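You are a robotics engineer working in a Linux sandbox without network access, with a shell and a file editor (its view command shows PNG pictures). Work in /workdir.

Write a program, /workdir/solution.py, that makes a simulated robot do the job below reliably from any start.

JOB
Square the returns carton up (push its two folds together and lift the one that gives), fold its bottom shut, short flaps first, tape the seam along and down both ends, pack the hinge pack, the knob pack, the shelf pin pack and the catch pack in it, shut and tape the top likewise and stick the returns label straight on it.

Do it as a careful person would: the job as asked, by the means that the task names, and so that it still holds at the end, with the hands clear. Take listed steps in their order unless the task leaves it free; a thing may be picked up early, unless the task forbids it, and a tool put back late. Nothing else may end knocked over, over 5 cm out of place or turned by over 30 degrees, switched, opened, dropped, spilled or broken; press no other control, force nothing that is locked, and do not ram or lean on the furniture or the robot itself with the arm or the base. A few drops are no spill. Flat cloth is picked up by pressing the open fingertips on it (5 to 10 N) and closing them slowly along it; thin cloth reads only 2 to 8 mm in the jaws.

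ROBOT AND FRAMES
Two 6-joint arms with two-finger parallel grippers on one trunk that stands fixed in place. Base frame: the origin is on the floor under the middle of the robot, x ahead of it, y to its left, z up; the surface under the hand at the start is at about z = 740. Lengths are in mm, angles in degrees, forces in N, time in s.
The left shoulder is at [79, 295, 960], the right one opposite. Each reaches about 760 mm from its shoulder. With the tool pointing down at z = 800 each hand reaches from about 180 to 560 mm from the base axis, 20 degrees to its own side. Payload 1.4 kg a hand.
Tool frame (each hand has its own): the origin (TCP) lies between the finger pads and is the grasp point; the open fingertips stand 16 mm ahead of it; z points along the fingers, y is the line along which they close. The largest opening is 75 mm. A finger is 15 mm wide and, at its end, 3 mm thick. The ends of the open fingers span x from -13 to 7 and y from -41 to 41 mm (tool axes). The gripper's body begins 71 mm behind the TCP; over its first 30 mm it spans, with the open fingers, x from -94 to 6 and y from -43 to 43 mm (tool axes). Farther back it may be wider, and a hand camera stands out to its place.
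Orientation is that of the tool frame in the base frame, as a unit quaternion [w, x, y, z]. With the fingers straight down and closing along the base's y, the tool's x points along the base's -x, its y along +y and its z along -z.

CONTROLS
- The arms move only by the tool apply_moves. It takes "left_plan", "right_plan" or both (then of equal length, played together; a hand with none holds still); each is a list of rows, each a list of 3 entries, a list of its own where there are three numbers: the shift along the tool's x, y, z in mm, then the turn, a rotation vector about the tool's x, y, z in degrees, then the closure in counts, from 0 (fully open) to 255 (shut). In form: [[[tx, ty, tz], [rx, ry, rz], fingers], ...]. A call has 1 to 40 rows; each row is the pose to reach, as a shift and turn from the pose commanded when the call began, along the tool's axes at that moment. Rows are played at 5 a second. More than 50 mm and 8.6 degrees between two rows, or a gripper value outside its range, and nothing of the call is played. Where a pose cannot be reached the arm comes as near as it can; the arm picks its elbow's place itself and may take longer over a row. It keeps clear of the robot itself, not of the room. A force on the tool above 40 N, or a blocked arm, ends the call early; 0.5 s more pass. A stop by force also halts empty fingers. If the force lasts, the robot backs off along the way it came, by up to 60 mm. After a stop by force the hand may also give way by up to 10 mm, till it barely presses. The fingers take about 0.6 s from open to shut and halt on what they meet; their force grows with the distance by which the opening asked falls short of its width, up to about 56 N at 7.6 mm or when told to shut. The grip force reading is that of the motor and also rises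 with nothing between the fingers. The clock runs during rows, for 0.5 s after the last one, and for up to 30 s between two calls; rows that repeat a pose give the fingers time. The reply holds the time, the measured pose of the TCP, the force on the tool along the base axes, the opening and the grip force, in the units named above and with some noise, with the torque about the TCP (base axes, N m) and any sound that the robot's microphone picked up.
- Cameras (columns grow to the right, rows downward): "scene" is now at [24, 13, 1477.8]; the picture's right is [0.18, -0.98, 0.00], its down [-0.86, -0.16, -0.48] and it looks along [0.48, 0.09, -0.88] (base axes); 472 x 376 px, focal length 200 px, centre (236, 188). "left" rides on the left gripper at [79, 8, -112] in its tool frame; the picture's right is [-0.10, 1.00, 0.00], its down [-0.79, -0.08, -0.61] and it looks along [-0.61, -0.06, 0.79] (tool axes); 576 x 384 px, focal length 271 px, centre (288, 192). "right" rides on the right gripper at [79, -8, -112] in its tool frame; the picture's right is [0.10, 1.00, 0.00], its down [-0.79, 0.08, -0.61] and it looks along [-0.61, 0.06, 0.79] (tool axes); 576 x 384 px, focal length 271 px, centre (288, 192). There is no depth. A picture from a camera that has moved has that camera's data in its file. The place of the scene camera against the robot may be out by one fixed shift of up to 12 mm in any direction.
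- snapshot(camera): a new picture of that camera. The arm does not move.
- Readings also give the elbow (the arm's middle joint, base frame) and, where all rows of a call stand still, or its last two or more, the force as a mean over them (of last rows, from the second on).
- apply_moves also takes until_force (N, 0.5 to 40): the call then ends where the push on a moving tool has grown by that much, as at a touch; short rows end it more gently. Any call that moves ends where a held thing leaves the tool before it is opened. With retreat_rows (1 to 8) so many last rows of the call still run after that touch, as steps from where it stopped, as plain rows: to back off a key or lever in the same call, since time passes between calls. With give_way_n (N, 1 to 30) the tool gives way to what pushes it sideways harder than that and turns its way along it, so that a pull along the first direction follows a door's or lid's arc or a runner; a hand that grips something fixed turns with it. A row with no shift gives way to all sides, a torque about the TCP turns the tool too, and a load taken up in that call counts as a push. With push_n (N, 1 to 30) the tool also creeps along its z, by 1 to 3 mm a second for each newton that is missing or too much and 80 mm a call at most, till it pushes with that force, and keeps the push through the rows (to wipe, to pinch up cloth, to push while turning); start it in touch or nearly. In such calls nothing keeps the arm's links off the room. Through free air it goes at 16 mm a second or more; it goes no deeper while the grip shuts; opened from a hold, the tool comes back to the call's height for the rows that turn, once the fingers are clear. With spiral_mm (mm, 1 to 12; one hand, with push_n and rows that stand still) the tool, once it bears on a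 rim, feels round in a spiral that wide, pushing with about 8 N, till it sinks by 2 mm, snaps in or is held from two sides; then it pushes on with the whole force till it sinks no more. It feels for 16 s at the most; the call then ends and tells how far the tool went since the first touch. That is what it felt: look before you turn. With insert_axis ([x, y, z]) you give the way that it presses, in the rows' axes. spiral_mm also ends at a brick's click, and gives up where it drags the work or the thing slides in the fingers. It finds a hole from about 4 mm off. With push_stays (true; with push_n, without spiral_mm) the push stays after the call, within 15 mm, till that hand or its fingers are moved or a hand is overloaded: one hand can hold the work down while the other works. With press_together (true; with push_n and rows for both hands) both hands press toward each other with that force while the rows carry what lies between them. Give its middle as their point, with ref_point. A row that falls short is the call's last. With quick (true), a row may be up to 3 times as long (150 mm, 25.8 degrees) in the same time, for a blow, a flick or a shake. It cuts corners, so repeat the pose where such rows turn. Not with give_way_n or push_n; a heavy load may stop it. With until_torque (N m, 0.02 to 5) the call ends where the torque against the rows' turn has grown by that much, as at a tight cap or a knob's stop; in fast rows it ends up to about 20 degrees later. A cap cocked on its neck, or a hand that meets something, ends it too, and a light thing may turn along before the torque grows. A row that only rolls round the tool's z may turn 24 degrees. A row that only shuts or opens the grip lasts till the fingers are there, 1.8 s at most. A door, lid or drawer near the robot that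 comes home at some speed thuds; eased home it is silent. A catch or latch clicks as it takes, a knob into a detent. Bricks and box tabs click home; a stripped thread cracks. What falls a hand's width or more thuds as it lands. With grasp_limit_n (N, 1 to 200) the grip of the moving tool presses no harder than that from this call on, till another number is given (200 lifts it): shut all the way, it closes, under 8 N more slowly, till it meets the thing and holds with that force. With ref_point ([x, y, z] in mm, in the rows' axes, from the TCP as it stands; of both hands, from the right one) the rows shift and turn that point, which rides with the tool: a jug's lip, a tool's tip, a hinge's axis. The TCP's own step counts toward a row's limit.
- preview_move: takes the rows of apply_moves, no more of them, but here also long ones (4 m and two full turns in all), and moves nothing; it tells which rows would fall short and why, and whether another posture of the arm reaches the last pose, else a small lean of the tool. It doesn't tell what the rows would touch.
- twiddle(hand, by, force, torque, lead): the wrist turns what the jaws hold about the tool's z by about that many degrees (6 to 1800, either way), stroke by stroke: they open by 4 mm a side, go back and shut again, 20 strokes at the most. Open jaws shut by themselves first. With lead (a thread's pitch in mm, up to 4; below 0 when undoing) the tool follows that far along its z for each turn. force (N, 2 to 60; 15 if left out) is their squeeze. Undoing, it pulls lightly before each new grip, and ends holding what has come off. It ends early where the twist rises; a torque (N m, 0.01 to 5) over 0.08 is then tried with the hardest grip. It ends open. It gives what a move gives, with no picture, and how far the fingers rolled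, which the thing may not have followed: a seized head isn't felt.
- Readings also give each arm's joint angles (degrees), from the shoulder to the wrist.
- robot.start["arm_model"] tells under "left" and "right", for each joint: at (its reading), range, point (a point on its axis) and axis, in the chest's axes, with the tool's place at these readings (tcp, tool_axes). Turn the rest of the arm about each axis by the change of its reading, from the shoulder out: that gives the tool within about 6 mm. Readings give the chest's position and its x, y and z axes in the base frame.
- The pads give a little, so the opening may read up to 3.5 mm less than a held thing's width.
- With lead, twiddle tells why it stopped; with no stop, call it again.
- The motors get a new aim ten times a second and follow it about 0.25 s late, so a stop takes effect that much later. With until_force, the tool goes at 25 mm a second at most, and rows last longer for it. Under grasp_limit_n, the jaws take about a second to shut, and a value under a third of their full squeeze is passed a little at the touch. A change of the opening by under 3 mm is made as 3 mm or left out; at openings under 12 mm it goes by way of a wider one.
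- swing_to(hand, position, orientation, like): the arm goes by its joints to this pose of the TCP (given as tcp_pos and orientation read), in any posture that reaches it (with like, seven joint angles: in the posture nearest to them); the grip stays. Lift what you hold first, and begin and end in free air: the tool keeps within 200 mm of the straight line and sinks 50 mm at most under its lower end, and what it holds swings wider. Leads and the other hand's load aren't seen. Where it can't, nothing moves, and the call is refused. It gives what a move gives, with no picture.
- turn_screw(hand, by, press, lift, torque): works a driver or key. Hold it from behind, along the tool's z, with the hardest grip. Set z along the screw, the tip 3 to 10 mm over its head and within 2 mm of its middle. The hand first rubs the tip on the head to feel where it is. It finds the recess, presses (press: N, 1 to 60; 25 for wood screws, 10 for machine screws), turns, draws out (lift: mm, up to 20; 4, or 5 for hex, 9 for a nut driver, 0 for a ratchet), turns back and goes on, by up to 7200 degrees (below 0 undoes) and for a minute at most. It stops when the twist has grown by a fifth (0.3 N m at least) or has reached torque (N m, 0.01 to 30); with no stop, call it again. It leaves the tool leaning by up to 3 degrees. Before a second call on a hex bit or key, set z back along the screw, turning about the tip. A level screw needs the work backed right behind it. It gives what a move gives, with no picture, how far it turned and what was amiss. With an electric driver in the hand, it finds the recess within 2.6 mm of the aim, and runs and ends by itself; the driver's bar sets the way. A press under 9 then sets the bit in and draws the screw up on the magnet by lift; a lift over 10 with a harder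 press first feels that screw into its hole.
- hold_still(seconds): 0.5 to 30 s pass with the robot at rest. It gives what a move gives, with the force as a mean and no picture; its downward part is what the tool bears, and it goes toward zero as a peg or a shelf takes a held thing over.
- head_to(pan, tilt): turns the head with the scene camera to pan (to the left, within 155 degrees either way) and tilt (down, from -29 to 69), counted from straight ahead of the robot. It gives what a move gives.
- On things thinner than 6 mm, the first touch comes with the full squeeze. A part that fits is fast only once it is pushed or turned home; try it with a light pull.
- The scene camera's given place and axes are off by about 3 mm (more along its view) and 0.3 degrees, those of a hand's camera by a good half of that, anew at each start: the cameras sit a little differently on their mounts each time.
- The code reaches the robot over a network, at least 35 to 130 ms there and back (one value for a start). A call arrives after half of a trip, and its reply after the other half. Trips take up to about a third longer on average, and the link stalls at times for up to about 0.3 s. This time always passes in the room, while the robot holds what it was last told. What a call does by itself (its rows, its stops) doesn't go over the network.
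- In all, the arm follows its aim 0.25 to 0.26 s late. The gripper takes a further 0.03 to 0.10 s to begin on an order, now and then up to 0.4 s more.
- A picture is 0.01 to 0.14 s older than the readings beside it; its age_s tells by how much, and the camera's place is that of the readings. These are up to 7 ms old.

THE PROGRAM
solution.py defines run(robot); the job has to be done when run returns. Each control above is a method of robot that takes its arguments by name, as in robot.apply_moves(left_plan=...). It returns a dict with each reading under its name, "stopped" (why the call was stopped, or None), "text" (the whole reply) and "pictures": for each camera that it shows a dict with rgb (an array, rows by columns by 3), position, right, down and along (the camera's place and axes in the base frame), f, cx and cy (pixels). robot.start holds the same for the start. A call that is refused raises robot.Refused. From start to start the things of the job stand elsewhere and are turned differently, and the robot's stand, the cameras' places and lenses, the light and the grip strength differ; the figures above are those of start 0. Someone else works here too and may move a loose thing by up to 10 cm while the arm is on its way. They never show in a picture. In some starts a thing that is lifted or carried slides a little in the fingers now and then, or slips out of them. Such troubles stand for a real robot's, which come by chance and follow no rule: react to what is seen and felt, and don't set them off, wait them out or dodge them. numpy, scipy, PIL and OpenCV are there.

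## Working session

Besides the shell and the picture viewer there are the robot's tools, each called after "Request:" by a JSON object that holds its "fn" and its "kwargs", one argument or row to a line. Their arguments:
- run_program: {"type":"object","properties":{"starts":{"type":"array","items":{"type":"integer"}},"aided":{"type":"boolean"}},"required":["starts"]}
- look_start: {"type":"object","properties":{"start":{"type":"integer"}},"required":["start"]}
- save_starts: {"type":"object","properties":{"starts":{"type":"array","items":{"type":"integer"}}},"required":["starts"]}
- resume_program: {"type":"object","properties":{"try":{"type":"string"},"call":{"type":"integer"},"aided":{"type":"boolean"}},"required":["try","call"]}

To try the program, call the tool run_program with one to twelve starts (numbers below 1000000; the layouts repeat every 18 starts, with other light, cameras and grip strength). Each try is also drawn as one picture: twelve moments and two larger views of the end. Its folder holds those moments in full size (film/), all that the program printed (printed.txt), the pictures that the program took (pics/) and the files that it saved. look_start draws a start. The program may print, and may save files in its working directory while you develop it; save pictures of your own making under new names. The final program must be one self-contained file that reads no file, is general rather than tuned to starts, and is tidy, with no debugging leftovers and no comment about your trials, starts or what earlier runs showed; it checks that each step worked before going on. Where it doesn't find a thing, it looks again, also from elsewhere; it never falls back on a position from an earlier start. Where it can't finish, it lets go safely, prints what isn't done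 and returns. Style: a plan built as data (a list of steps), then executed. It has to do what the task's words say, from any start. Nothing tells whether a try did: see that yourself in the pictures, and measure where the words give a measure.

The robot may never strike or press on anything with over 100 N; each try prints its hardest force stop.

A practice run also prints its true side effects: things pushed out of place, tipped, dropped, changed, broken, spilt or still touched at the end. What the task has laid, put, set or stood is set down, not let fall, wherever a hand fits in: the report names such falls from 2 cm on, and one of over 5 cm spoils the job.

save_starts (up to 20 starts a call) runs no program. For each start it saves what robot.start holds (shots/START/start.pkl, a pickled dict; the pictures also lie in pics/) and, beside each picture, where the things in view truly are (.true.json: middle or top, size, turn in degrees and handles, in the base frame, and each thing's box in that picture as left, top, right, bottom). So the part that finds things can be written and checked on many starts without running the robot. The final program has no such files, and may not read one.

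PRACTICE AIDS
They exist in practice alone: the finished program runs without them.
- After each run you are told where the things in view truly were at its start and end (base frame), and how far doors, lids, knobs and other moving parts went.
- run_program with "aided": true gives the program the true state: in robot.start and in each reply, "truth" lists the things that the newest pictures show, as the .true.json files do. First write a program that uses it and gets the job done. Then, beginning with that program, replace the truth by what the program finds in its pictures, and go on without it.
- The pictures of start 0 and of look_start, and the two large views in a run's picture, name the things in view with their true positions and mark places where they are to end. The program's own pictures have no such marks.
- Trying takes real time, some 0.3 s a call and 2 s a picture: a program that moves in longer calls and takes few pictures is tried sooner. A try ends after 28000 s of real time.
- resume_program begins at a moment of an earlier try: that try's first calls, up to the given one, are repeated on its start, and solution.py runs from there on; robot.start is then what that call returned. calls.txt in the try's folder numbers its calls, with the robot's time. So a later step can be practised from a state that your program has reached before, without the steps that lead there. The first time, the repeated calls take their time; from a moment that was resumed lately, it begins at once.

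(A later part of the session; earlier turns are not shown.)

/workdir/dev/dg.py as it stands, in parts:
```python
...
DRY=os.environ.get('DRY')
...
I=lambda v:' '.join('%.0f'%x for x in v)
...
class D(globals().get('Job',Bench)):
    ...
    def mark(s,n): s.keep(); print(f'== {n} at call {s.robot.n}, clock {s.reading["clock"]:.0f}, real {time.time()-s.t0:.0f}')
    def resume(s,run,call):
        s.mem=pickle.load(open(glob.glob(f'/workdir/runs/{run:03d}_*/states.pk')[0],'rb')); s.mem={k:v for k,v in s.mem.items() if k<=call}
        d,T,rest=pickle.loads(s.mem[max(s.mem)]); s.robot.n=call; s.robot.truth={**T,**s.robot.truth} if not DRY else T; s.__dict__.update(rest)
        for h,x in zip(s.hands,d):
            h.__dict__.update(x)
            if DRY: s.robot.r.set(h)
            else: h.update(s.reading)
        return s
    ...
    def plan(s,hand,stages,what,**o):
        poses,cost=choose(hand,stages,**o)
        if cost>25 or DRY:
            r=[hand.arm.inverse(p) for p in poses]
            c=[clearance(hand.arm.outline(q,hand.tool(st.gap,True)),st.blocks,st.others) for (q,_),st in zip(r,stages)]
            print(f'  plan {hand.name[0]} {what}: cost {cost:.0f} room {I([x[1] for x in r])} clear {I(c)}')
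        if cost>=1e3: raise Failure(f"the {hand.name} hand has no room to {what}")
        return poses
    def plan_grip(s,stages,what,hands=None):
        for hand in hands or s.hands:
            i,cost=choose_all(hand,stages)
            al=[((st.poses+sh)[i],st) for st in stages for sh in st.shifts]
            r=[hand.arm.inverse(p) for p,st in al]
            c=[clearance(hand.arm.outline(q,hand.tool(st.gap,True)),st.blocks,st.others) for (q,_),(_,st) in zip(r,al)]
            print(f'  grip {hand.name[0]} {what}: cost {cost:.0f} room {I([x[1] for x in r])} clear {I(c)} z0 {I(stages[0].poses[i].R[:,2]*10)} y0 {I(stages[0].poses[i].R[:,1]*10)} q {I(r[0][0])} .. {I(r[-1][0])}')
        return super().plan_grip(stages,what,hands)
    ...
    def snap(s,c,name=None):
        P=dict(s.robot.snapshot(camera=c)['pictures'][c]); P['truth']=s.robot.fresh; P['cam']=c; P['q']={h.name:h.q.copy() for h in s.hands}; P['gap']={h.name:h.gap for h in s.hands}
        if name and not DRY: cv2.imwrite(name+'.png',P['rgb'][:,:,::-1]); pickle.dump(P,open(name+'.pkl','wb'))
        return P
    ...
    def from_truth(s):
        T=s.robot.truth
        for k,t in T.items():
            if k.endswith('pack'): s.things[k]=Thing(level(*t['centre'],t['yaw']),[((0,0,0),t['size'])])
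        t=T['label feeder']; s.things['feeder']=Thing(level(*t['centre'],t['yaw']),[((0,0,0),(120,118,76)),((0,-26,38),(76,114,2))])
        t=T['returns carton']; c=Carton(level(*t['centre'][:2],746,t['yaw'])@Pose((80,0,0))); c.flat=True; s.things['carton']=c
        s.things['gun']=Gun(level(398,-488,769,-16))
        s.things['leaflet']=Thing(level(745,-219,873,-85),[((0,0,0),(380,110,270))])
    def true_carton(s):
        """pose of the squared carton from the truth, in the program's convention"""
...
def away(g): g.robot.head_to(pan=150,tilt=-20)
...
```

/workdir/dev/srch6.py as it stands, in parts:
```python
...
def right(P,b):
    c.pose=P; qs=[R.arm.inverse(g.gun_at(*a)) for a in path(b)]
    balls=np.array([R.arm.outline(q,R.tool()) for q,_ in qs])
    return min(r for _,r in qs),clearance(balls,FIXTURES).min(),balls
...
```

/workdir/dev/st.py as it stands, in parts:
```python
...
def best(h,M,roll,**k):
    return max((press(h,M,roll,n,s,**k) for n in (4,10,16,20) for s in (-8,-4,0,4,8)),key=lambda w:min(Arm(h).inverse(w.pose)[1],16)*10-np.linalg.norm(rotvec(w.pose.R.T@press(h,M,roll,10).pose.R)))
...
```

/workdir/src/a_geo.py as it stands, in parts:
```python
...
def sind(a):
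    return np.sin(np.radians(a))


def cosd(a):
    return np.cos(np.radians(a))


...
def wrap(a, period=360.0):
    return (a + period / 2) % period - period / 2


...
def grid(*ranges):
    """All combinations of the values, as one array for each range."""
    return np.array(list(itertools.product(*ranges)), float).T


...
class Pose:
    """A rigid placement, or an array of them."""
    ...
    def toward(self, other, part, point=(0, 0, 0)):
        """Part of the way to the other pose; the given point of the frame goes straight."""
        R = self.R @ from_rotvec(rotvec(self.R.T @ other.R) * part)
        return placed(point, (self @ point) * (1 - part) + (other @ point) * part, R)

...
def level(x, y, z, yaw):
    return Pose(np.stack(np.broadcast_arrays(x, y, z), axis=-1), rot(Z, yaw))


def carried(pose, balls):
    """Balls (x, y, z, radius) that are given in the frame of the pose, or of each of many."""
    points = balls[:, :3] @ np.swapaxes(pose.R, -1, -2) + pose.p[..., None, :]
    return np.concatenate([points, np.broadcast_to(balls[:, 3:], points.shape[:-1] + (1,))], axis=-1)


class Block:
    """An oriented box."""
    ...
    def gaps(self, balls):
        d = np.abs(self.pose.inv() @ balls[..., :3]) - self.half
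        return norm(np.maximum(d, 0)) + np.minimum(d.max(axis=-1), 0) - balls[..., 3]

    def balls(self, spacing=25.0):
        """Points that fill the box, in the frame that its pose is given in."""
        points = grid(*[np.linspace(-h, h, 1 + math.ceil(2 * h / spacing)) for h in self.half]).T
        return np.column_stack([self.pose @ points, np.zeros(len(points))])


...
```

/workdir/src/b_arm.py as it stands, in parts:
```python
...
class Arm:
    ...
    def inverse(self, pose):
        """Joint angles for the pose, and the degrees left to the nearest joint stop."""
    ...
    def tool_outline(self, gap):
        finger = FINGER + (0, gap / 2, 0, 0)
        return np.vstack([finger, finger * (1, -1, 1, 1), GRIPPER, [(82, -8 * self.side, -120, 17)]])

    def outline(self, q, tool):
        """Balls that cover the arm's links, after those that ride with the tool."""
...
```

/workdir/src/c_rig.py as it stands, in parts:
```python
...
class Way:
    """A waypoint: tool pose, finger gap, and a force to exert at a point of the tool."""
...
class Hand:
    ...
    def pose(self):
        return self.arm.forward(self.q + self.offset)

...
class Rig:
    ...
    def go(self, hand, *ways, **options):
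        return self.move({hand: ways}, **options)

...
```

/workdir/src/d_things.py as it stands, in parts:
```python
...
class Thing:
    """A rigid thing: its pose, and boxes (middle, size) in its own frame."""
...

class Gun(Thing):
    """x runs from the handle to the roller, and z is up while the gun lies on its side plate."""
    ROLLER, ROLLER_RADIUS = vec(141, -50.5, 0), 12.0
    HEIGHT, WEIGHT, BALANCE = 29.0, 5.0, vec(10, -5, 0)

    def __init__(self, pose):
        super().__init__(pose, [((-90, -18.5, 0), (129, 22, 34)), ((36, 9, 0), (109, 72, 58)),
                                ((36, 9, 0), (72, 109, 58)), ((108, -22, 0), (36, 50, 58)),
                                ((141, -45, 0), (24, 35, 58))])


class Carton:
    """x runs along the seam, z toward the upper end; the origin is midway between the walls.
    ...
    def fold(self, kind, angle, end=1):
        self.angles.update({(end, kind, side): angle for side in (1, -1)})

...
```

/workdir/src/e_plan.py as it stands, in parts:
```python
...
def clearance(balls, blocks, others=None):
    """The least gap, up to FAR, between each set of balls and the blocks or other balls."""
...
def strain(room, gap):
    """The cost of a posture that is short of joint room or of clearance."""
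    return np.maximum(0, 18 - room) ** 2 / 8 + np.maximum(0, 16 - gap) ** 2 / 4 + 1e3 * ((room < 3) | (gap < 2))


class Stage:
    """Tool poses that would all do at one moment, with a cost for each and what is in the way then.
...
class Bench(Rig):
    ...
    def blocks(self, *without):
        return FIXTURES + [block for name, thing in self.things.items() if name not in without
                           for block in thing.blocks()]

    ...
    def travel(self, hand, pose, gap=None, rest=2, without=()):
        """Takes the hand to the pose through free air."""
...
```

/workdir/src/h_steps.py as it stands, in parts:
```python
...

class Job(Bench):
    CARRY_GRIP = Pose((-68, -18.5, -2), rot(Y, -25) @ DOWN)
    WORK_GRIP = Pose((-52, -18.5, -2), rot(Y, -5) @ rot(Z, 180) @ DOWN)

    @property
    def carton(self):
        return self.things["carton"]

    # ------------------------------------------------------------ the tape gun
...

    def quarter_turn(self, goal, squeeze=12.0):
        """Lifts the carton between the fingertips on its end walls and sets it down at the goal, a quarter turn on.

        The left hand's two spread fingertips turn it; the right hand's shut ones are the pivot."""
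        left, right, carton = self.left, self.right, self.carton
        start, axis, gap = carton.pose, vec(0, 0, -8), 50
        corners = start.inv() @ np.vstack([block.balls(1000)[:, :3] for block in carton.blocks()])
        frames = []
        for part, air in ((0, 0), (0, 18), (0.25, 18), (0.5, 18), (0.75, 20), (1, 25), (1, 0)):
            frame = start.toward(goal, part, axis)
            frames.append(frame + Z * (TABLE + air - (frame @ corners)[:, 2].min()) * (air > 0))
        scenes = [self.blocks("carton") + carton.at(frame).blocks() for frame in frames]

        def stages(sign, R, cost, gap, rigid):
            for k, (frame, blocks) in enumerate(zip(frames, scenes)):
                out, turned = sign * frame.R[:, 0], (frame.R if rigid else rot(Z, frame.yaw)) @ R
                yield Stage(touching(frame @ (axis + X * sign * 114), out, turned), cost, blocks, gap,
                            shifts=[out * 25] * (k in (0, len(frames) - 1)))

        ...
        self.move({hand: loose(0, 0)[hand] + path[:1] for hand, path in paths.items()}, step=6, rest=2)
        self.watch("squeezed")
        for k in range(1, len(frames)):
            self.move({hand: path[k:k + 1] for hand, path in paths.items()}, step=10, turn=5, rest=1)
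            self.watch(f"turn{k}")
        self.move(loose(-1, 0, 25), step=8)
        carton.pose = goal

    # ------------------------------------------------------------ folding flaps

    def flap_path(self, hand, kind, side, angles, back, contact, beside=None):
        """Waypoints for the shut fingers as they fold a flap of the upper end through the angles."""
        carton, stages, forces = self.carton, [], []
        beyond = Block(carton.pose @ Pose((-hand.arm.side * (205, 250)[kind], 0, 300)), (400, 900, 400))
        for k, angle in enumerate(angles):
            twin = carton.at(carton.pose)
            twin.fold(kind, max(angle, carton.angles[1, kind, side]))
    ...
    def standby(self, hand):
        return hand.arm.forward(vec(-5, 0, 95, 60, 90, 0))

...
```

```bash
cd /workdir; ./lg
```

```text
/workdir/runs/072_start5
== laid at call 193, clock 365, real 18
   ## 200 squeezed mid 397 -120 874 yaw -87 z 0 0 100 x 6 -100 0 F -2 12 -0 | -2 -9 1 L -106 -4 -7 R 121 2 -11
   ## 202 turn1 mid 399 -119 883 yaw -85 z 2 -5 100 x 8 -100 -5 F -0 11 -4 | 1 -12 -2 L -105 -5 -6 R 121 -3 2
   ## 204 turn2 mid 405 -131 899 yaw -85 z 39 1 92 x 8 -100 -2 F -4 13 0 | 2 -10 -3 L -106 -5 -3 R 121 -7 5
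   ## 206 turn3 mid 410 -142 899 yaw -86 z 71 5 70 x 8 -100 -1 F -3 12 -1 | 0 -8 1 L -106 -7 -1 R 121 -9 4
   ## 208 turn4 mid 408 -152 875 yaw -85 z 93 8 37 x 8 -100 1 F -5 12 1 | 0 -8 0 L -105 -8 0 R 121 -9 3
   ## 210 turn5 mid 410 -165 837 yaw -86 z 100 7 1 x 7 -100 -1 F -3 13 2 | -1 -9 1 L -106 -11 1 R 121 -14 4
   ## 212 turn6 mid 408 -166 826 yaw -86 z 100 7 0 x 7 -100 3 F -4 14 9 | -2 -9 2 L -107 -9 1 R 120 5 6
   ## 214 lying mid 405 -165 826 yaw -87 z 100 5 0 x 5 -100 3 F 3 -1 -2 | -2 3 2 L -133 -1 4 R 149 6 12
== lying at call 214, clock 395, real 63
   ## 219 squeezed mid 406 -159 825 yaw -87 z 100 6 0 x 6 -100 2 F -1 10 -0 | -1 -8 0 L -106 -3 -12 R 118 1 -9
   ## 221 turn1 mid 404 -157 827 yaw -87 z 100 6 0 x 6 -100 2 F 0 7 -4 | 1 -8 -1 L -106 -14 -10 R 119 -15 -10
   ## 223 turn2 mid 410 -157 839 yaw -86 z 93 8 -36 x 8 -100 -2 F -3 10 -1 | 0 -8 -1 L -105 -15 -12 R 119 -21 -17
   ## 225 turn3 mid 408 -157 838 yaw -86 z 72 6 -69 x 8 -100 -1 F -4 11 -0 | -1 -6 0 L -107 -18 -14 R 118 -20 -17
   ## 227 turn4 mid 400 -155 823 yaw -86 z 38 5 -92 x 7 -100 -2 F -4 9 1 | -2 -7 1 L -107 -19 -15 R 118 -24 -23
   ## 229 turn5 mid 399 -156 806 yaw -87 z 0 3 -100 x 6 -100 -3 F -1 11 2 | -2 -8 1 L -106 -20 -16 R 118 -22 -25
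   ## 231 turn6 mid 398 -156 796 yaw -86 z 0 -1 -100 x 7 -100 1 F -4 12 8 | 0 -10 2 L -106 -19 -15 R 118 -21 -5
   ## 233 over mid 397 -155 795 yaw -87 z 0 0 -100 x 5 -100 0 F 2 -2 -3 | -2 3 1 L -134 -24 -6 R 148 -28 -9
== over at call 233, clock 424, real 107
```

```bash
cd /workdir; cat > dev/packs.py <<'EOF'
import os,sys; os.environ['DRY']='1'
from dg import *
SZ=[(85,52,40),(70,50,38),(80,45,30),(65,50,35)]
hand,cx,cy,yaw,s0,s1=sys.argv[1],*map(float,sys.argv[2:7])
arm=Arm(hand); c=Carton(level(cx,cy,795,yaw)); c.fold(0,90,-1); c.fold(1,90,-1); c.fold(0,s0); c.fold(1,s1)
B=[b for b in c.blocks(*[k for k in c.angles if k[0]==-1])]
B[0:4]=[Block(b.pose,2*b.half+(0,8,0)) for b in B[0:4]]
FLOOR=748
def tool(gap):
    t=arm.tool_outline(gap); return t
def evalp(k,P,placed_):
    x,y,yw,d,al,be=P.T; L,W,H=SZ[k]
    R=rot(Z,yaw+yw)@rot(X,be)
    pack=Pose(c.pose@np.column_stack([x,y,0*x]),R); pack.p[:,2]=FLOOR+H/2*cosd(be)+W/2*np.abs(sind(be))+3
    G=pack@Pose(np.column_stack([d*(L/2-13),0*d,0*d+H/2-2]),(rot(Z,0 if hand=='left' else 180)@DOWN)@rot(Y,al))
    room=arm.inverse(G)[1]
    pb=Block(Pose(),SZ[k]).balls(28)
    cl=np.min([clearance(carried(G+Z*h,tool(W+7)),B+placed_) for h in (0,20,45,70,100)],axis=0)
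    cp=clearance(carried(pack,pb),B+placed_)
    return np.minimum(np.minimum(cl,cp),(room-4)*1.5),cl,cp,room,Block(c.pose@level(x[0],y[0],FLOOR+H/2-795,yw[0]),SZ[k])
lo,hi=vec(-70,-55,-25,-1,-35,-22),vec(70,55,25,1,35,22)
rng=np.random.default_rng(0); best=None
for order in ([(1,1),(1,-1),(-1,1),(-1,-1)],[(1,-1),(-1,1),(-1,-1),(1,1)],[(1,1),(-1,-1),(1,-1),(-1,1)],[(-1,1),(-1,-1),(1,1),(1,-1)]):
    S=np.array([[50*a,38*b,0,-a*.9,0,12*b] for a,b in order],float)
    def total(S):
        pl=[];r=[]
        for k in range(4): e=evalp(k,S[k:k+1],pl); r.append([v[0] for v in e[:4]]); pl=pl+[e[4]]
        return np.array(r),pl
    for it in range(14):
        for k in range(4):
            r,pl=total(S); P=np.clip(S[k]+rng.normal(size=(150,6))*(hi-lo)*.16*.85**it,lo,hi); P[0]=S[k]
            e=evalp(k,P,pl[:k])[0]; sc=[]
            top=np.argsort(-e)[:6]
            for i in [0,*top]:
                T=S.copy(); T[k]=P[i]; sc.append(-np.exp(-total(T)[0][:,0]/3).sum())
            S[k]=P[[0,*top][int(np.argmax(sc))]]
    r=total(S)[0]
    if best is None or r[:,0].min()>best[0][:,0].min(): best=r,S.copy()
print(sys.argv[1:]); print(np.hstack(best[::-1]))
EOF
cd dev; (time python3 packs.py left 400 -100 -88 0 0 > /tmp/o1; python3 packs.py left 350 -70 -88 0 0 >>/tmp/o1;  python3 packs.py left 350 -70 -88 -25 0 >>/tmp/o1 ) & (python3 packs.py right 420 -160 -88 0 0 >/tmp/o2; python3 packs.py right 420 -160 -88 -25 0 >>/tmp/o2; python3 packs.py left 400 -100 -88 -25 0 >>/tmp/o2); wait; cat /tmp/o1 /tmp/o2
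```

```text
['left', '400', '-100', '-88', '0', '0']
[[ 56.8 -38.   -1.6  -0.2 -35.  -22.    7.3   7.3   9.3  11.5]
 [-70.   37.2  -2.5   1.   -4.6  17.9   0.5   0.5   3.7  38.8]
 [-62.4 -33.4   0.5   0.7  -8.1 -15.7   0.4   0.4   7.4   6.3]
 [ 16.1  42.3   1.   -0.4  -5.7  22.    7.1   7.1   7.4  14.1]]
['left', '350', '-70', '-88', '0', '0']
[[ 47.2 -41.4  -0.   -0.9 -12.1 -22.    6.7   6.7   7.   14. ]
 [-59.5  33.5 -20.1   1.   16.    6.3   7.5   7.5   8.4  22.8]
 [-57.1 -40.6   7.2   0.7  -8.6 -15.7   0.3   0.3   8.8  34.2]
 [ 25.4  39.9   0.9  -0.9  -4.4  20.8   8.    8.   10.   41.6]]
['left', '350', '-70', '-88', '-25', '0']
[[-45.4  34.8  -0.5   0.8  -1.   21.5  13.1  13.1  13.2  49.5]
 [-40.5 -43.1  -1.2   0.8  -2.7 -21.9   5.9   5.9   5.9   9.3]
 [ 54.5  30.2  -7.9  -0.8 -19.7  22.   12.2  12.2  12.3  61.2]
 [ 36.  -39.1  -1.2  -0.7 -17.1 -21.6   8.8   8.8   8.9  25.2]]
['right', '420', '-160', '-88', '0', '0']
[[ 48.6  29.2   4.7  -0.8  15.5  19.3  16.1  16.1  16.3  52.9]
 [-34.4 -25.1   1.9   1.   -8.2 -10.1   8.    8.    8.3  35. ]
 [ 49.7 -45.1   0.8  -0.3  -8.9 -20.1   0.4   0.4   8.   26.2]
 [-43.5  40.6  11.2   0.3 -21.7  22.    0.2   0.2   3.9  37.5]]
['right', '420', '-160', '-88', '-25', '0']
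[[ 49.2  26.4   1.1  -1.    4.   19.8  17.6  17.8  17.6  52.1]
 [ 10.9 -40.    0.6  -1.   -7.5 -22.    9.    9.    9.3  19.4]
 [-41.2  43.6  -2.5   0.9 -11.6  21.2   7.    7.    7.3  53.1]
 [-67.3 -32.1  -0.7   0.7 -33.6 -20.2   9.6   9.6   9.8  35.7]]
['left', '400', '-100', '-88', '-25', '0']
[[ 58.5 -31.3  -5.2  -1.  -24.9 -11.5   6.5   7.1   6.5   9.1]
 [-56.9  30.   -9.7   1.    4.9  16.   12.3  12.3  13.6  21.4]
 [-51.  -32.5  10.1   0.9  -2.4   2.6  -0.2  -0.2   9.3  18.5]
 [ 19.8  43.2   2.   -0.9 -13.8  20.8   4.3   4.3   5.4  33.3]]
real	0m42.747s
user	0m39.964s
sys	0m1.148s
```

```bash
cd /workdir; python3 - <<'EOF'
s=open('dev/packs.py').read()
a=s.index("lo,hi=")
s=s[:a]+'''
lo,hi=vec(-70,-55,-25,-1,-35,-float(sys.argv[7])),vec(70,55,25,1,35,float(sys.argv[7]))
def total(S):
    pl=[];r=[]
    for k in range(4): e=evalp(k,S[k:k+1],pl); r.append([v[0] for v in e[:4]]); pl=pl+[e[4]]
    return np.array(r)
S=np.array([[58,38,0,-.5,22,18],[66,-38,0,-.9,22,-18],[-30,-38,0,1,3,-18],[-28,38,0,1,3,18]],float)
f=lambda S:np.exp(-total(S)[:,1:3]/2.5).sum()
rng=np.random.default_rng(0); cur=f(S); n=3500
for it in range(n):
    T=S.copy(); k=rng.integers(4); T[k]+=rng.normal(size=6)*vec(4,3,3,.15,4,3)*(1-.8*it/n)*(rng.random(6)<.5); T=np.clip(T,lo,hi); v=f(T)
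    if v<cur: S,cur=T,v
print(sys.argv[1:]); print(np.hstack([S,total(S)]))
'''
s=s.replace("clearance(carried(G+Z*h,tool(W+7)),B+placed_) for h in (0,20,45,70,100)","clearance(carried(G+(Z*h+(R[...,2]*(1,1,0))*max(0,h-15)*.7),tool(W+7)),B+placed_) for h in (0,20,45,70,100)")
open('dev/packs.py','w').write(s)
EOF
cd dev; (python3 packs.py right 420 -200 -88 0 0 22 > /tmp/o1; python3 packs.py right 420 -200 -88 0 0 14 >>/tmp/o1 ) & (python3 packs.py right 420 -200 -88 -25 0 22 >/tmp/o2; python3 packs.py right 420 -200 -88 0 0 28 >>/tmp/o2); wait; cat /tmp/o1 /tmp/o2
```

```text
['right', '420', '-200', '-88', '0', '0', '22']
[[ 57.4  37.7   2.9  -1.   13.3  22.    8.6  10.1   8.6  47.2]
 [ 62.  -40.6  -5.5  -0.7  19.4 -17.5   4.3   4.3   6.6  20.4]
 [-31.4 -37.9   0.1   1.   -2.3 -21.7  11.6  11.6  15.6  21. ]
 [-30.6  37.8  -0.1   1.   -6.2  22.    9.6   9.6  11.7  47. ]]
['right', '420', '-200', '-88', '0', '0', '14']
[[ 57.6  38.2   7.2  -1.   24.6  14.    5.2   5.2   6.4  47.5]
 [ 64.8 -40.3  -7.3  -0.9  27.7 -14.    2.8   2.8   6.7  20.1]
 [-33.4 -33.1   1.1   1.   -4.9 -14.    7.8   7.8  18.9  32.3]
 [-30.9  32.6   0.9   1.   -3.4  14.    5.4   5.4  11.1  47.2]]
['right', '420', '-200', '-88', '-25', '0', '22']
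[[ 58.   38.9   0.1  -1.    0.6  22.    9.5  10.4   9.5  44. ]
 [ 64.  -39.2  -4.4  -1.   16.8 -16.9   5.1   5.1   8.8  22. ]
 [-32.6 -37.5  -0.    0.9  -7.6 -22.   12.6  12.6  15.9  22. ]
 [-29.8  37.7   0.3   1.   -6.1  21.4  10.4  10.4  12.5  46.6]]
['right', '420', '-200', '-88', '0', '0', '28']
[[ 57.9  38.6   2.   -1.   13.2  23.6   8.1   8.8   8.1  48.1]
 [ 59.8 -40.2  -5.6  -0.8  18.8 -16.7   5.    5.    7.1  21.3]
 [-32.  -37.9   0.    1.   -1.9 -21.4  11.6  11.6  14.7  21.4]
 [-29.6  35.1   0.    1.   -5.5  19.    9.9   9.9  11.6  47.2]]
```

```bash
cd /workdir; python3 - <<'EOF'
s=open('src/h_steps.py').read()
s=s.replace('''    def quarter_turn(self, goal, squeeze=12.0):
        """Lifts the carton between the fingertips on its end walls and sets it down at the goal, a quarter turn on.
''','''    def carry(self, goal, air=24.0, squeeze=12.0):
        """Takes the carton between the fingertips on its end walls to the goal, up to a quarter turn on.
''').replace("for part, air in ((0, 0), (0, 18), (0.25, 18), (0.5, 18), (0.75, 20), (1, 25), (1, 0)):",
"for part, lifted in ((0, 0), (0, 1), (0.25, 1), (0.5, 1), (0.75, 1), (1, 1), (1, 0)):").replace("[:, 2].min()) * (air > 0))","[:, 2].min()) * lifted)")
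s=s.replace("    # ------------------------------------------------------------ folding flaps",'''    # ------------------------------------------------------------ packing

    def pick(self, hand, name, pose):
        thing = self.things[name]
        self.travel(hand, pose + Z * 55, min(75, thing.size[1] + 24))
        self.go(hand, pose + Z * 25, pose, step=10, rest=2)
        self.watch("at")
        self.go(hand, Way(gap=0), rest=2, grasp_limit_n=22)
        hand.held = self.things.pop(name).balls(pose.inv() @ thing.pose)
        self.go(hand, pose + Z * 20, pose + Z * 55, step=12, rest=1)
        self.watch("lifted")
        return thing

    def put(self, hand, name, thing, place, path):
        """Sets the held thing down along the path of tool poses, and goes back along it."""
        self.travel(hand, path[0])
        self.watch("above")
        self.go(hand, *path[1:], step=8, rest=2)
        self.watch("down")
        self.go(hand, Way(gap=thing.size[1] + 8), rest=3, grasp_limit_n=200)
        hand.held, thing.pose, self.things[name] = np.zeros((0, 4)), place, thing
        self.go(hand, *path[-2::-1], step=12, rest=1)
        self.watch("back")

    def pack_grips(self, name, pose):
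        """The right hand's two poses on a pack that lies so, which suit its place in the carton."""
        length, _, height = self.things[name].size
        end, lean = SLOTS[name][2:4]
        return pose @ Pose(R=rot(Z, (0, 180))) @ Pose((end * (length / 2 - 14), 0, height / 2 - 3),
                                                      rot(Z, 180) @ DOWN @ rot(Y, lean))

    def bring(self, name):
        """The left hand sets the pack down where the right hand can take it."""
        thing, blocks = self.things[name], self.blocks(name)
        gap = min(75, thing.size[1] + 24)
        x, y, yaw = grid(range(300, 461, 20), range(-80, 81, 20), range(-90, 90, 15))
        places = level(x, y, thing.pose.p[2], yaw)
        grips = self.pack_grips(name, places[:, None])
        q, room = self.right.arm.inverse(grips)
        cost = strain(room - 8, clearance(self.right.arm.outline(q, self.right.tool(gap)), blocks) - 12).min(axis=1)
        cost += strain(90, clearance(carried(places, thing.balls(Pose())), blocks) - 20) + (x - 380) ** 2 / 3000
        best = np.argsort(cost)[:40]
        index, turn, end, along, lean = grid(best, (0, 180), (0, 180), (-12, 0, 12), range(-30, 46, 15))
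        index = index.astype(int)
        grips = Pose(along[:, None] * X + Z * (thing.size[2] / 2 - 6), rot(Z, end) @ DOWN @ rot(Y, -lean))
        places = places[index] @ Pose(R=rot(Z, turn))
        stages = [Stage(thing.pose @ grips, cost[index] + lean ** 2 / 400 + along ** 2 / 100, blocks, gap, shifts=[Z * 55]),
                  Stage(places @ grips, 0, blocks, gap, shifts=[Z * 55])]
        hand, (start, end) = self.plan_grip(stages, f"fetch the {name}", [self.left])
        place = end @ start.inv() @ thing.pose
        self.put(hand, name, self.pick(hand, name, start), place, [end + Z * 55, end + Z * 15, end])

    def stow(self, name):
        hand, thing, carton = self.right, self.things[name], self.carton
        x, y, _, _, tilt = SLOTS[name]
        _, width, height = thing.size
        stage = Stage(self.pack_grips(name, thing.pose), 0, self.blocks(name), min(75, width + 24), shifts=[Z * 55])
        start, = self.plan(hand, [stage], f"take the {name}")
        low = height / 2 * cosd(tilt) + width / 2 * abs(sind(tilt))
        end = self.pack_grips(name, carton.pose @ Pose((x, y, low - 47), rot(X, tilt)))[0]
        upright = Pose(carton.pose @ (-8, 0, 175), carton.pose.R @ rot(Z, 180) @ DOWN @ rot(Y, 8))
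        slope = Z - carton.pose.R[:, 1] * 0.7 * sind(tilt)
        path = [upright, upright.toward(end + slope * 120, 0.7), end + slope * 70, end + Z * 20, end]
        place = carton.pose @ Pose((x, y, height / 2 - 47))
        self.put(hand, name, self.pick(hand, name, start), place, path)

    # ------------------------------------------------------------ folding flaps''')
s=s.replace('''class Job(Bench):''','''# Where each pack goes (along and across the seam), the end it is held by, the tool's lean on it, and its tilt.
SLOTS = {"hinge pack": (57, 38, -1, 15, 21), "knob pack": (62, -40, -0.8, 19, -19),
         "shelf pin pack": (-33, -38, 1, -2, -21), "catch pack": (-31, 38, 1, -5, 21)}


class Job(Bench):''')
open('src/h_steps.py','w').write(s)
s=open('src/d_things.py').read()
s=s.replace('''class Gun(Thing):''','''class Pack(Thing):
    def __init__(self, pose, size):
        super().__init__(pose, [((0, 0, 0), size)])
        self.size = vec(*size)


class Gun(Thing):''')
open('src/d_things.py','w').write(s)
s=open('dev/dg.py').read()
s=s.replace("Thing(level(*t['centre'],t['yaw']),[((0,0,0),t['size'])])","Pack(level(*t['centre'],t['yaw']),t['size'])")
open('dev/dg.py','w').write(s)
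EOF
cat > solution.py <<'EOF'
import sys; sys.path.insert(0,'/workdir/dev')
from dg import *
def run(robot):
    g=D(robot,5).resume(72,233); L,R=g.hands
    for k in SLOTS: t=g.things[k]; g.things[k]=Pack(t.pose,t.boxes[0][1]); print(k,t.boxes[0][1])
    c=g.things['carton']=Carton(level(397,-155,795,-87)); c.fold(0,90,-1); c.fold(1,90,-1)
    D.watch=lambda s,t:None
    g.carry(level(415,-230,795,-88),air=3); g.travel(R,g.standby(R));  g.travel(L,g.standby(L)); c.pose=g.true_carton(); print(c.pose.p,c.pose.yaw); g.mark('moved')
    def watch(s,tag):
        if DRY: return
        s.snap(hand.name); t=s.robot.fresh.get(name); P=hand.pose()
        print('   ##',s.robot.n,tag,'e',I(P.p-hand.aim.pose.p),'F',I(hand.force),'g %.1f/%.0f'%(hand.gap,hand.squeeze),t and (I(P.inv()@vec(*t['centre'])),'in carton',I(c.pose.inv()@vec(*t['centre'])),round(wrap(t['yaw']-c.pose.yaw,180)),t.get('tilt')))
    D.watch=watch
    for name in SLOTS:
        hand=L; g.bring(name); g.travel(L,g.standby(L))
        if not DRY: g.snap('scene'); t=g.robot.fresh[name]; print(name,'planned',I(g.things[name].pose.p),round(g.things[name].pose.yaw),'is',t['centre'],t['yaw']); g.things[name].pose=level(*t['centre'],t['yaw'])
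        g.mark('brought'); hand=R; g.stow(name); g.snap('right',name[0]); g.travel(R,g.standby(R)); c.pose=g.true_carton(); print(c.pose.p,c.pose.yaw); g.mark(name)
    away(g)
EOF
./dr
```

```text
hinge pack [85.0, 52.0, 40.0]
knob pack [70.0, 50.0, 38.0]
shelf pin pack [80.0, 45.0, 30.0]
catch pack [65.0, 50.0, 35.0]
  plan r turn the carton over: cost 22 room 20 20 21 22 15 14 15 clear 16 16 16 16 16 16 16
[ 415. -230.  795.] -88.0
== moved at call 246, clock 23, real 4
  grip l fetch the hinge pack: cost 1342 room 42 46 35 25 clear 34 40 29 29 z0 0 0 -10 y0 -5 9 0 q 12 21 133 26 90 43 .. 40 50 67 63 90 10Traceback (most recent call last):
  File "/workdir/./dr", line 24, in <module>
    os.chdir(tempfile.mkdtemp()); solution.run(Dry(int(sys.argv[1]) if len(sys.argv)>1 else 5))
                                  ~~~~~~~~~~~~^^^^^^^^^^^^^^^^^^^^^^^^^^^^^^^^^^^^^^^^^^^^^^^^^
  File "/workdir/solution.py", line 15, in run
    hand=L; g.bring(name); g.travel(L,g.standby(L))
            ~~~~~~~^^^^^^
  File "/workdir/src/h_steps.py", line 277, in bring
    hand, (start, end) = self.plan_grip(stages, f"fetch the {name}", [self.left])
                         ~~~~~~~~~~~~~~^^^^^^^^^^^^^^^^^^^^^^^^^^^^^^^^^^^^^^^^^^
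  File "/workdir/dev/dg.py", line 72, in plan_grip
    return super().plan_grip(stages,what,hands)
           ~~~~~~~~~~~~~~~~~^^^^^^^^^^^^^^^^^^^
  File "/workdir/src/e_plan.py", line 147, in plan_grip
    raise Failure(f"no hand has room to {what}")
a_geo.Failure: no hand has room to fetch the hinge pack
```

```bash
cd /workdir; sed -i 's/thing.balls(Pose())), blocks) - 20)/thing.balls(Pose())), blocks[1:]) - 20)/' src/h_steps.py; ./dr
```

```text
hinge pack [85.0, 52.0, 40.0]
knob pack [70.0, 50.0, 38.0]
shelf pin pack [80.0, 45.0, 30.0]
catch pack [65.0, 50.0, 35.0]
  plan r turn the carton over: cost 22 room 20 20 21 22 15 14 15 clear 16 16 16 16 16 16 16
[ 415. -230.  795.] -88.0
== moved at call 246, clock 23, real 4
  grip l fetch the hinge pack: cost 18 room 42 46 35 25 clear 34 40 29 29 z0 0 0 -10 y0 -5 9 0 q 12 21 133 26 90 43 .. 40 50 67 63 90 10
== brought at call 255, clock 43, real 5
  plan r take the hinge pack: cost 0 room 28 clear 35
[ 415. -230.  795.] -88.0
== hinge pack at call 265, clock 73, real 5
  grip l fetch the knob pack: cost 29 room 56 45 35 26 clear 32 40 30 30 z0 0 0 -10 y0 2 10 0 q -5 29 119 31 90 -15 .. 40 50 67 62 90 10
== brought at call 274, clock 92, real 7
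  plan r take the knob pack: cost 0 room 27 clear 33
  !! room right 1.9
  !! room right 1.9
[ 415. -230.  795.] -88.0
== knob pack at call 284, clock 123, real 7
  grip l fetch the shelf pin pack: cost 1074 room 37 32 36 27 clear 24 40 19 23 z0 0 0 -10 y0 -10 1 0 q -4 51 82 47 90 81 .. 43 51 69 61 90 -17Traceback (most recent call last):
  File "/workdir/./dr", line 24, in <module>
    os.chdir(tempfile.mkdtemp()); solution.run(Dry(int(sys.argv[1]) if len(sys.argv)>1 else 5))
                                  ~~~~~~~~~~~~^^^^^^^^^^^^^^^^^^^^^^^^^^^^^^^^^^^^^^^^^^^^^^^^^
  File "/workdir/solution.py", line 15, in run
    hand=L; g.bring(name); g.travel(L,g.standby(L))
            ~~~~~~~^^^^^^
  File "/workdir/src/h_steps.py", line 277, in bring
    hand, (start, end) = self.plan_grip(stages, f"fetch the {name}", [self.left])
                         ~~~~~~~~~~~~~~^^^^^^^^^^^^^^^^^^^^^^^^^^^^^^^^^^^^^^^^^^
  File "/workdir/dev/dg.py", line 72, in plan_grip
    return super().plan_grip(stages,what,hands)
           ~~~~~~~~~~~~~~~~~^^^^^^^^^^^^^^^^^^^
  File "/workdir/src/e_plan.py", line 147, in plan_grip
    raise Failure(f"no hand has room to {what}")
a_geo.Failure: no hand has room to fetch the shelf pin pack
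```

```bash
cd /workdir; sed -i 's/clearance(self.right.arm.outline(q, self.right.tool(gap)), blocks) - 12)/clearance(self.right.arm.outline(q, self.right.tool(gap, True)), blocks) - 8)/' src/h_steps.py
python3 - <<'EOF'
s=open('/workdir/src/h_steps.py').read()
s=s.replace("path = [upright, upright.toward(end + slope * 120, 0.7), end + slope * 70, end + Z * 20, end]","path = [upright, upright.toward(end + slope * 100, 0.55), end + slope * 60, end + Z * 20, end]\n        print([round(float(hand.arm.inverse(p)[1])) for p in path], [round(float(clearance(hand.arm.outline(hand.arm.inverse(p)[0], hand.tool(width + 8)), self.blocks(name)))) for p in path])")
open('/workdir/src/h_steps.py','w').write(s)
EOF
sed -i 's/level(415,-230,795,-88)/level(385,-230,795,-88)/' solution.py; ./dr
```

```text
hinge pack [85.0, 52.0, 40.0]
knob pack [70.0, 50.0, 38.0]
shelf pin pack [80.0, 45.0, 30.0]
catch pack [65.0, 50.0, 35.0]
  plan r turn the carton over: cost 16 room 20 20 21 22 16 17 17 clear 16 16 16 16 16 16 16
[ 385. -230.  795.] -88.0
== moved at call 246, clock 23, real 3
  grip l fetch the hinge pack: cost 0 room 42 46 35 25 clear 34 40 28 28 z0 0 0 -10 y0 -5 9 0 q 12 21 133 26 90 43 .. 40 50 67 63 90 10
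== brought at call 255, clock 42, real 5
  plan r take the hinge pack: cost 0 room 28 clear 35
[10, 33, 50, 49, 49] [40, 24, 15, 0, 0]
[ 385. -230.  795.] -88.0
== hinge pack at call 265, clock 72, real 5
  grip l fetch the knob pack: cost 0 room 56 45 35 26 clear 32 40 29 29 z0 0 0 -10 y0 2 10 0 q -5 29 119 31 90 -15 .. 40 50 67 62 90 10
== brought at call 274, clock 92, real 6
  plan r take the knob pack: cost 0 room 27 clear 33
[10, 9, 17, 26, 29] [40, 27, -5, -22, -22]
[ 385. -230.  795.] -88.0
== knob pack at call 284, clock 122, real 7
  grip l fetch the shelf pin pack: cost 0 room 37 32 40 31 clear 24 40 24 40 z0 0 0 -10 y0 -10 1 0 q -4 51 82 47 90 81 .. 37 47 76 57 90 52
== brought at call 293, clock 143, real 8
  plan r take the shelf pin pack: cost 0 room 39 clear 27
[10, 9, 16, 26, 29] [40, 28, 10, -27, -33]
[ 385. -230.  795.] -88.0
== shelf pin pack at call 303, clock 173, real 9
  grip l fetch the catch pack: cost 1 room 64 53 20 20 clear 15 40 27 40 z0 3 -0 -10 y0 1 10 0 q 26 39 103 24 95 18 .. 37 36 93 54 75 -98
== brought at call 312, clock 196, real 10
  plan r take the catch pack: cost 0 room 34 clear 31
[10, 36, 46, 45, 45] [40, 32, 7, 7, 7]
[ 385. -230.  795.] -88.0
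== catch pack at call 322, clock 225, real 10
```

```bash
cd /workdir; cat > /tmp/t4.py <<'EOF'
import os,sys; os.environ['DRY']='1'; sys.path[:0]=['/workdir/dev']
from dg import *
c=Carton(level(385,-230,795,-88)); c.fold(0,90,-1); c.fold(1,90,-1)
g=Job.__new__(Job); g.things={n:Pack(Pose(),s) for n,s in zip(SLOTS,[(85,52,40),(70,50,38),(80,45,30),(65,50,35)])}
arm=Arm('right'); B=c.blocks()
for name in SLOTS:
    x,y,_,_,tilt=SLOTS[name]; _,w,h=g.things[name].size
    low=h/2*cosd(tilt)+w/2*abs(sind(tilt)); end=g.pack_grips(name,c.pose@Pose((x,y,low-47),rot(X,tilt)))[0]
    b=arm.outline(arm.inverse(end)[0],arm.tool_outline(w+8)); G=np.array([k.gaps(b) for k in B]); 
    print(name,I(c.pose.inv()@end.p),[(i,round(G[i].min()),I(end.inv()@b[G[i].argmin(),:3])) for i in range(len(B)) if G[i].min()<12])
    B.append(Block(c.pose@Pose((x,y,h/2-47)),g.things[name].size))
EOF
python3 /tmp/t4.py
```

```text
hinge pack 28 32 -3 [(2, 0, '-95 -60 -48'), (5, 4, '-67 -61 -166'), (6, 5, '-43 -60 -48')]
knob pack 45 -35 -6 [(3, -1, '-80 55 -42'), (4, 9, '82 -8 -120'), (5, 7, '-63 -62 -166'), (6, -22, '-63 -62 -166'), (7, 3, '-16 59 -48'), (12, 2, '-18 -43 -20')]
shelf pin pack -7 -34 -14 [(1, 10, '-95 26 -48'), (3, 11, '10 56 -48'), (5, 10, '-95 56 -48'), (6, -33, '-61 -63 -166'), (7, 11, '10 56 -48'), (11, 12, '7 -30 16'), (12, 11, '10 -45 -28')]
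catch pack -12 33 -8 [(1, 7, '-95 29 -48'), (2, 10, '10 -59 -48'), (5, 7, '-95 -59 -48'), (6, 9, '10 -59 -48'), (14, 9, '8 40 -10')]
```

```bash
cd /workdir; cat > dev/packs.py <<'EOF'
import os,sys; os.environ['DRY']='1'
from dg import *
SZ=[(85,52,40),(70,50,38),(80,45,30),(65,50,35)]
cx,cy,yaw=map(float,sys.argv[1:4])
arm=Arm('right'); c=Carton(level(cx,cy,795,yaw)); c.fold(0,90,-1); c.fold(1,90,-1)
B=c.blocks(*[k for k in c.angles if k[0]==-1]); B[0:4]=[Block(b.pose,2*b.half+(0,8,0)) for b in B[0:4]]
ends=[B[i] for i in (0,1,4,5)]; sides=[B[i] for i in (2,3,6,7)]
def evalp(k,P,placed_):
    x,y,d,al,be=P; L,W,H=SZ[k]
    pack=c.pose@Pose((x,y,-47+H/2*cosd(be)+W/2*abs(sind(be))+2),rot(X,be))
    G=pack@Pose((d*(L/2-13),0,H/2-3),rot(Z,180)@DOWN@rot(Y,al))
    sl=Z-c.pose.R[:,1]*.7*sind(be)
    Gs=G+np.array([0*Z,20*Z,sl*45+Z*5,sl*70]); q,room=arm.inverse(Gs)
    h=arm.outline(q,arm.tool_outline(W+7)); p=carried(Gs@(G.inv()@pack),Block(Pose(),SZ[k]).balls(28))
    hp=np.concatenate([h,p],axis=1)
    fy=y+np.sign(be)*(W/2*(1-cosd(be))+H/2*abs(sind(be)))*.7
    return [clearance(hp,ends).min(),clearance(hp,sides).min(),clearance(h,placed_).min(),clearance(p,placed_).min(),room.min()],Block(c.pose@Pose((x,fy,H/2-47)),SZ[k])
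lo,hi=vec(-70,-55,-1,-35,-25),vec(70,55,1,35,25)
def total(S):
    pl=[];r=[]
    for k in range(4): e,b=evalp(k,S[k],pl); r.append(e); pl=pl+[b]
    return np.array(r)
S=np.array(eval(sys.argv[4]),float)
f=lambda S:np.exp(-(total(S)+(0,5,2,-2,-4))/2.5).sum()
rng=np.random.default_rng(0); cur=f(S); n=2500
for it in range(n):
    T=S.copy(); k=rng.integers(4); T[k]+=rng.normal(size=5)*vec(4,3,.15,4,3)*(1-.8*it/n)*(rng.random(5)<.5); T=np.clip(T,lo,hi); v=f(T)
    if v<cur: S,cur=T,v
print(sys.argv[1:4],'x y d al be | ends sides hand-pack pack-pack room'); print(np.hstack([S,total(S)]))
EOF
cd dev; A="[[55,40,-1,12,20],[-30,40,1,-3,20],[55,-22,-1,12,0],[-28,-22,1,-3,0]]"; B="[[-36,40,1,-3,20],[60,40,-1,15,20],[-36,-22,1,-3,0],[58,-22,-1,15,0]]"; (python3 packs.py 385 -230 -88 $A > /tmp/o1; python3 packs.py 400 -230 -65 $A >>/tmp/o1 ) & (python3 packs.py 385 -230 -88 $B >/tmp/o2; python3 packs.py 400 -230 -100 $A >>/tmp/o2); wait; cat /tmp/o1 /tmp/o2
```

```text
['385', '-230', '-88'] x y d al be | ends sides hand-pack pack-pack room
[[ 57.1  39.6  -1.   12.1  25.   10.4   5.   40.   40.   45. ]
 [-35.1  44.1   1.   -7.7  25.    8.9   5.2  22.   14.8  41.6]
 [ 59.9 -21.6  -1.   13.1  -0.9   7.3   3.    6.   20.1  38.1]
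 [-28.3 -21.5   1.   -4.7  -2.9  10.3   3.2   9.   15.7  36.9]]
['400', '-230', '-65'] x y d al be | ends sides hand-pack pack-pack room
[[ 55.7  38.9  -1.   12.1  25.   11.8   5.8  40.   40.   22.7]
 [-35.2  42.8   1.   -7.6  25.    9.    6.5  20.9  13.3  19.5]
 [ 55.6 -21.9  -1.   13.2  -0.3  11.9   2.3   5.8  19.8  22.8]
 [-31.1 -29.5   1.   -6.5   0.    9.4  -0.   16.3  14.3  19.9]]
['385', '-230', '-88'] x y d al be | ends sides hand-pack pack-pack room
[[-41.7  41.7   1.   -7.   24.7   9.3   6.3  40.   40.   41.6]
 [ 51.2  37.1  -1.   13.2  25.   11.3   7.2  11.9  15.4  44.8]
 [-31.  -23.5   1.   -1.3  -2.4  12.2   3.1   9.2  21.   38.1]
 [ 57.4 -25.5  -1.   15.    0.    6.9  -0.    6.3  15.9  38.4]]
['400', '-230', '-100'] x y d al be | ends sides hand-pack pack-pack room
[[ 60.5  39.4  -1.   12.   25.    6.7   5.3  40.   40.   52.8]
 [-32.   44.3   1.   -5.5  25.   10.    5.   22.   15.   48.7]
 [ 61.7 -25.6  -1.   11.9  -4.7   2.7   1.8   7.5  23.   29.4]
 [-26.2 -20.2   1.   -3.1  -3.1  11.    4.7   8.1  15.4  35. ]]
```

```bash
cd /workdir; python3 - <<'EOF'
s=open('/workdir/src/h_steps.py').read()
a=s.index('SLOTS = {'); b=s.index('class Job(')
s=s[:a]+'''SLOTS = {"hinge pack": (56, 40, -1, 12, 24), "knob pack": (-34, 43, 1, -7, 24),
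         "shelf pin pack": (57, -23, -1, 13, 0), "catch pack": (-28, -23, 1, -4, -2)}


'''+s[b:]
s=s.replace("place = carton.pose @ Pose((x, y, height / 2 - 47))","place = carton.pose @ Pose((x, y + 0.25 * tilt, height / 2 - 47))")
open('/workdir/src/h_steps.py','w').write(s)
EOF
./dr | grep -v "^\[ 385\|pack \[" 
```

```text
  plan r turn the carton over: cost 16 room 20 20 21 22 16 17 17 clear 16 16 16 16 16 16 16
== moved at call 246, clock 23, real 3
  grip l fetch the hinge pack: cost 0 room 42 46 35 25 clear 34 40 28 28 z0 0 0 -10 y0 -5 9 0 q 12 21 133 26 90 43 .. 40 50 67 63 90 10
== brought at call 255, clock 42, real 4
  plan r take the hinge pack: cost 0 room 27 clear 36
[10, 36, 46, 47, 46] [40, 23, 18, 3, 3]
== hinge pack at call 265, clock 72, real 5
  grip l fetch the knob pack: cost 0 room 56 45 33 24 clear 32 40 24 24 z0 0 0 -10 y0 2 10 0 q -5 29 119 31 90 -15 .. 41 53 63 64 90 26
== brought at call 274, clock 92, real 6
  plan r take the knob pack: cost 0 room 44 clear 32
[10, 38, 43, 44, 43] [40, 32, 9, 7, 7]
== knob pack at call 284, clock 122, real 7
  grip l fetch the shelf pin pack: cost 0 room 37 32 36 27 clear 24 40 24 31 z0 0 0 -10 y0 -10 1 0 q -4 51 82 47 90 81 .. 40 51 68 61 90 10
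== brought at call 293, clock 144, real 8
  plan r take the shelf pin pack: cost 0 room 27 clear 26
[10, 23, 42, 48, 48] [40, 21, 1, 0, 0]
== shelf pin pack at call 303, clock 175, real 8
  grip l fetch the catch pack: cost 1 room 64 53 50 44 clear 15 40 27 40 z0 3 -0 -10 y0 1 10 0 q 26 39 103 24 95 18 .. 37 34 96 44 76 -68
== brought at call 312, clock 196, real 10
  plan r take the catch pack: cost 0 room 33 clear 31
[10, 22, 41, 46, 46] [40, 29, 2, 0, 0]
== catch pack at call 322, clock 225, real 10
```

Request:
{"fn": "resume_program", "kwargs": {
  "try": "072_start5",
  "call": 233,
  "aided": true
}}

```text
start 5: the program ran to its end; ended at 688 s after 139 calls; force stops 0; side effects: none; picture: runs/073_start5/film.png
truly, at the start (base frame, mm): returns carton middle [393.0, -97.0, 742.0], turned -90.0 degrees; hinge pack middle [292.0, 218.0, 760.0], turned 31.0 degrees; returns carton inside top [346.0, -97.0, 823.0], turned -90.0 degrees; knob pack middle [344.0, 339.0, 759.0], turned 170.0 degrees; shelf pin pack middle [500.0, 291.0, 755.0], turned 85.0 degrees; catch pack middle [422.0, 123.0, 757.0], turned 173.0 degrees; returns label middle [558.0, 144.0, 815.0], turned -94.0 degrees; returns carton left bottom flap middle [304.0, -67.0, 748.0], turned to 0.0 degrees (shut 90.0, open 0.0); returns carton front bottom flap middle [300.0, -97.0, 742.0], turned to 0.0 degrees (shut 90.0, open 0.0); returns carton left wall middle [394.0, -67.0, 748.0], turned to 2.0 degrees (shut 90.0, open 0.0); returns carton back bottom flap middle [299.0, -257.0, 751.0], turned to 0.0 degrees (shut 90.0, open 0.0); returns carton back wall middle [393.0, -257.0, 751.0], turned to 178.0 degrees (shut 90.0, open 0.0); returns carton left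 top flap middle [483.0, -67.0, 748.0], turned to 0.0 degrees (shut 90.0, open 0.0); returns carton front top flap middle [487.0, -97.0, 742.0], turned to 0.0 degrees (shut 90.0, open 0.0); returns carton back top flap middle [487.0, -257.0, 751.0], turned to 0.0 degrees (shut 90.0, open 0.0); label feeder middle [583.0, 142.0, 777.0], turned -94.0 degrees
truly, at the end (base frame, mm): returns carton middle [455.0, -212.0, 795.0], turned -84.0 degrees; hinge pack middle [415.0, -272.0, 767.0], turned -82.0 degrees; knob pack middle [403.0, -174.0, 766.0], turned -84.0 degrees; catch pack middle [340.0, -188.0, 765.0], turned -84.0 degrees; returns label middle [558.0, 144.0, 815.0], turned -94.0 degrees; returns carton right top flap middle [384.0, -332.0, 885.0], turned to 0.0 degrees (shut 90.0, open 0.0); returns carton front top flap middle [455.0, -212.0, 889.0], turned to -0.2 degrees (shut 90.0, open 0.0); returns carton right wall middle [384.0, -332.0, 795.0], turned to 89.6 degrees (shut 90.0, open 0.0); returns carton left top flap middle [362.0, -108.0, 885.0], turned to -1.3 degrees (shut 90.0, open 0.0); returns carton right bottom flap middle [380.0, -291.0, 746.0], turned to 89.8 degrees (shut 90.0, open 0.0); returns carton front bottom flap middle [414.0, -216.0, 742.0], turned to 90.1 degrees (shut 90.0, open 0.0); returns carton left wall middle [362.0, -109.0, 795.0], turned to 89.6 degrees (shut 90.0, open 0.0); returns carton left bottom flap middle [367.0, -150.0, 746.0], turned to 89.8 degrees (shut 90.0, open 0.0); label feeder middle [583.0, 142.0, 777.0], turned -94.0 degrees; red tape gun middle [344.0, -642.0, 769.0], turned 23.0 degrees; carton leaflet middle [745.0, -219.0, 873.0], turned -85.0 degrees
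truly, parts that move: returns carton left bottom flap turns from 90 (shut) to 0 (open) degrees: 0 at the start, 0 to 90 on the way, 89.8 at the end; returns carton front bottom flap turns from 90 (shut) to 0 (open) degrees: 0 at the start, 0 to 90.3 on the way, 90.1 at the end; returns carton left wall turns from 90 (shut) to 0 (open) degrees: 2 at the start, 2 to 89.6 on the way, 89.6 at the end; returns carton back bottom flap turns from 90 (shut) to 0 (open) degrees: 0 at the start, 0 to 90.2 on the way, 90.1 at the end; returns carton back wall turns from 90 (shut) to 0 (open) degrees: 178 at the start, 90.4 to 178 on the way, 90.4 at the end; returns carton left top flap turns from 90 (shut) to 0 (open) degrees: 0 at the start, -1.3 to 1.3 on the way, -1.3 at the end; returns carton front top flap turns from 90 (shut) to 0 (open) degrees: 0 at the start, -0.2 to 0 on the way, -0.2 at the end; returns carton back top flap turns from 90 (shut) to 0 (open) degrees: 0 at the start, -1.5 to 1.9 on the way, -1.4 at the end
[10, 35, 47, 47, 46] [40, 23, 18, 3, 3]
[11, 38, 43, 43, 42] [40, 32, 8, 7, 7]
[11, 23, 42, 47, 47] [40, 21, 0, 0, 0]
[11, 23, 41, 45, 45] [40, 29, 2, 0, 0]
```

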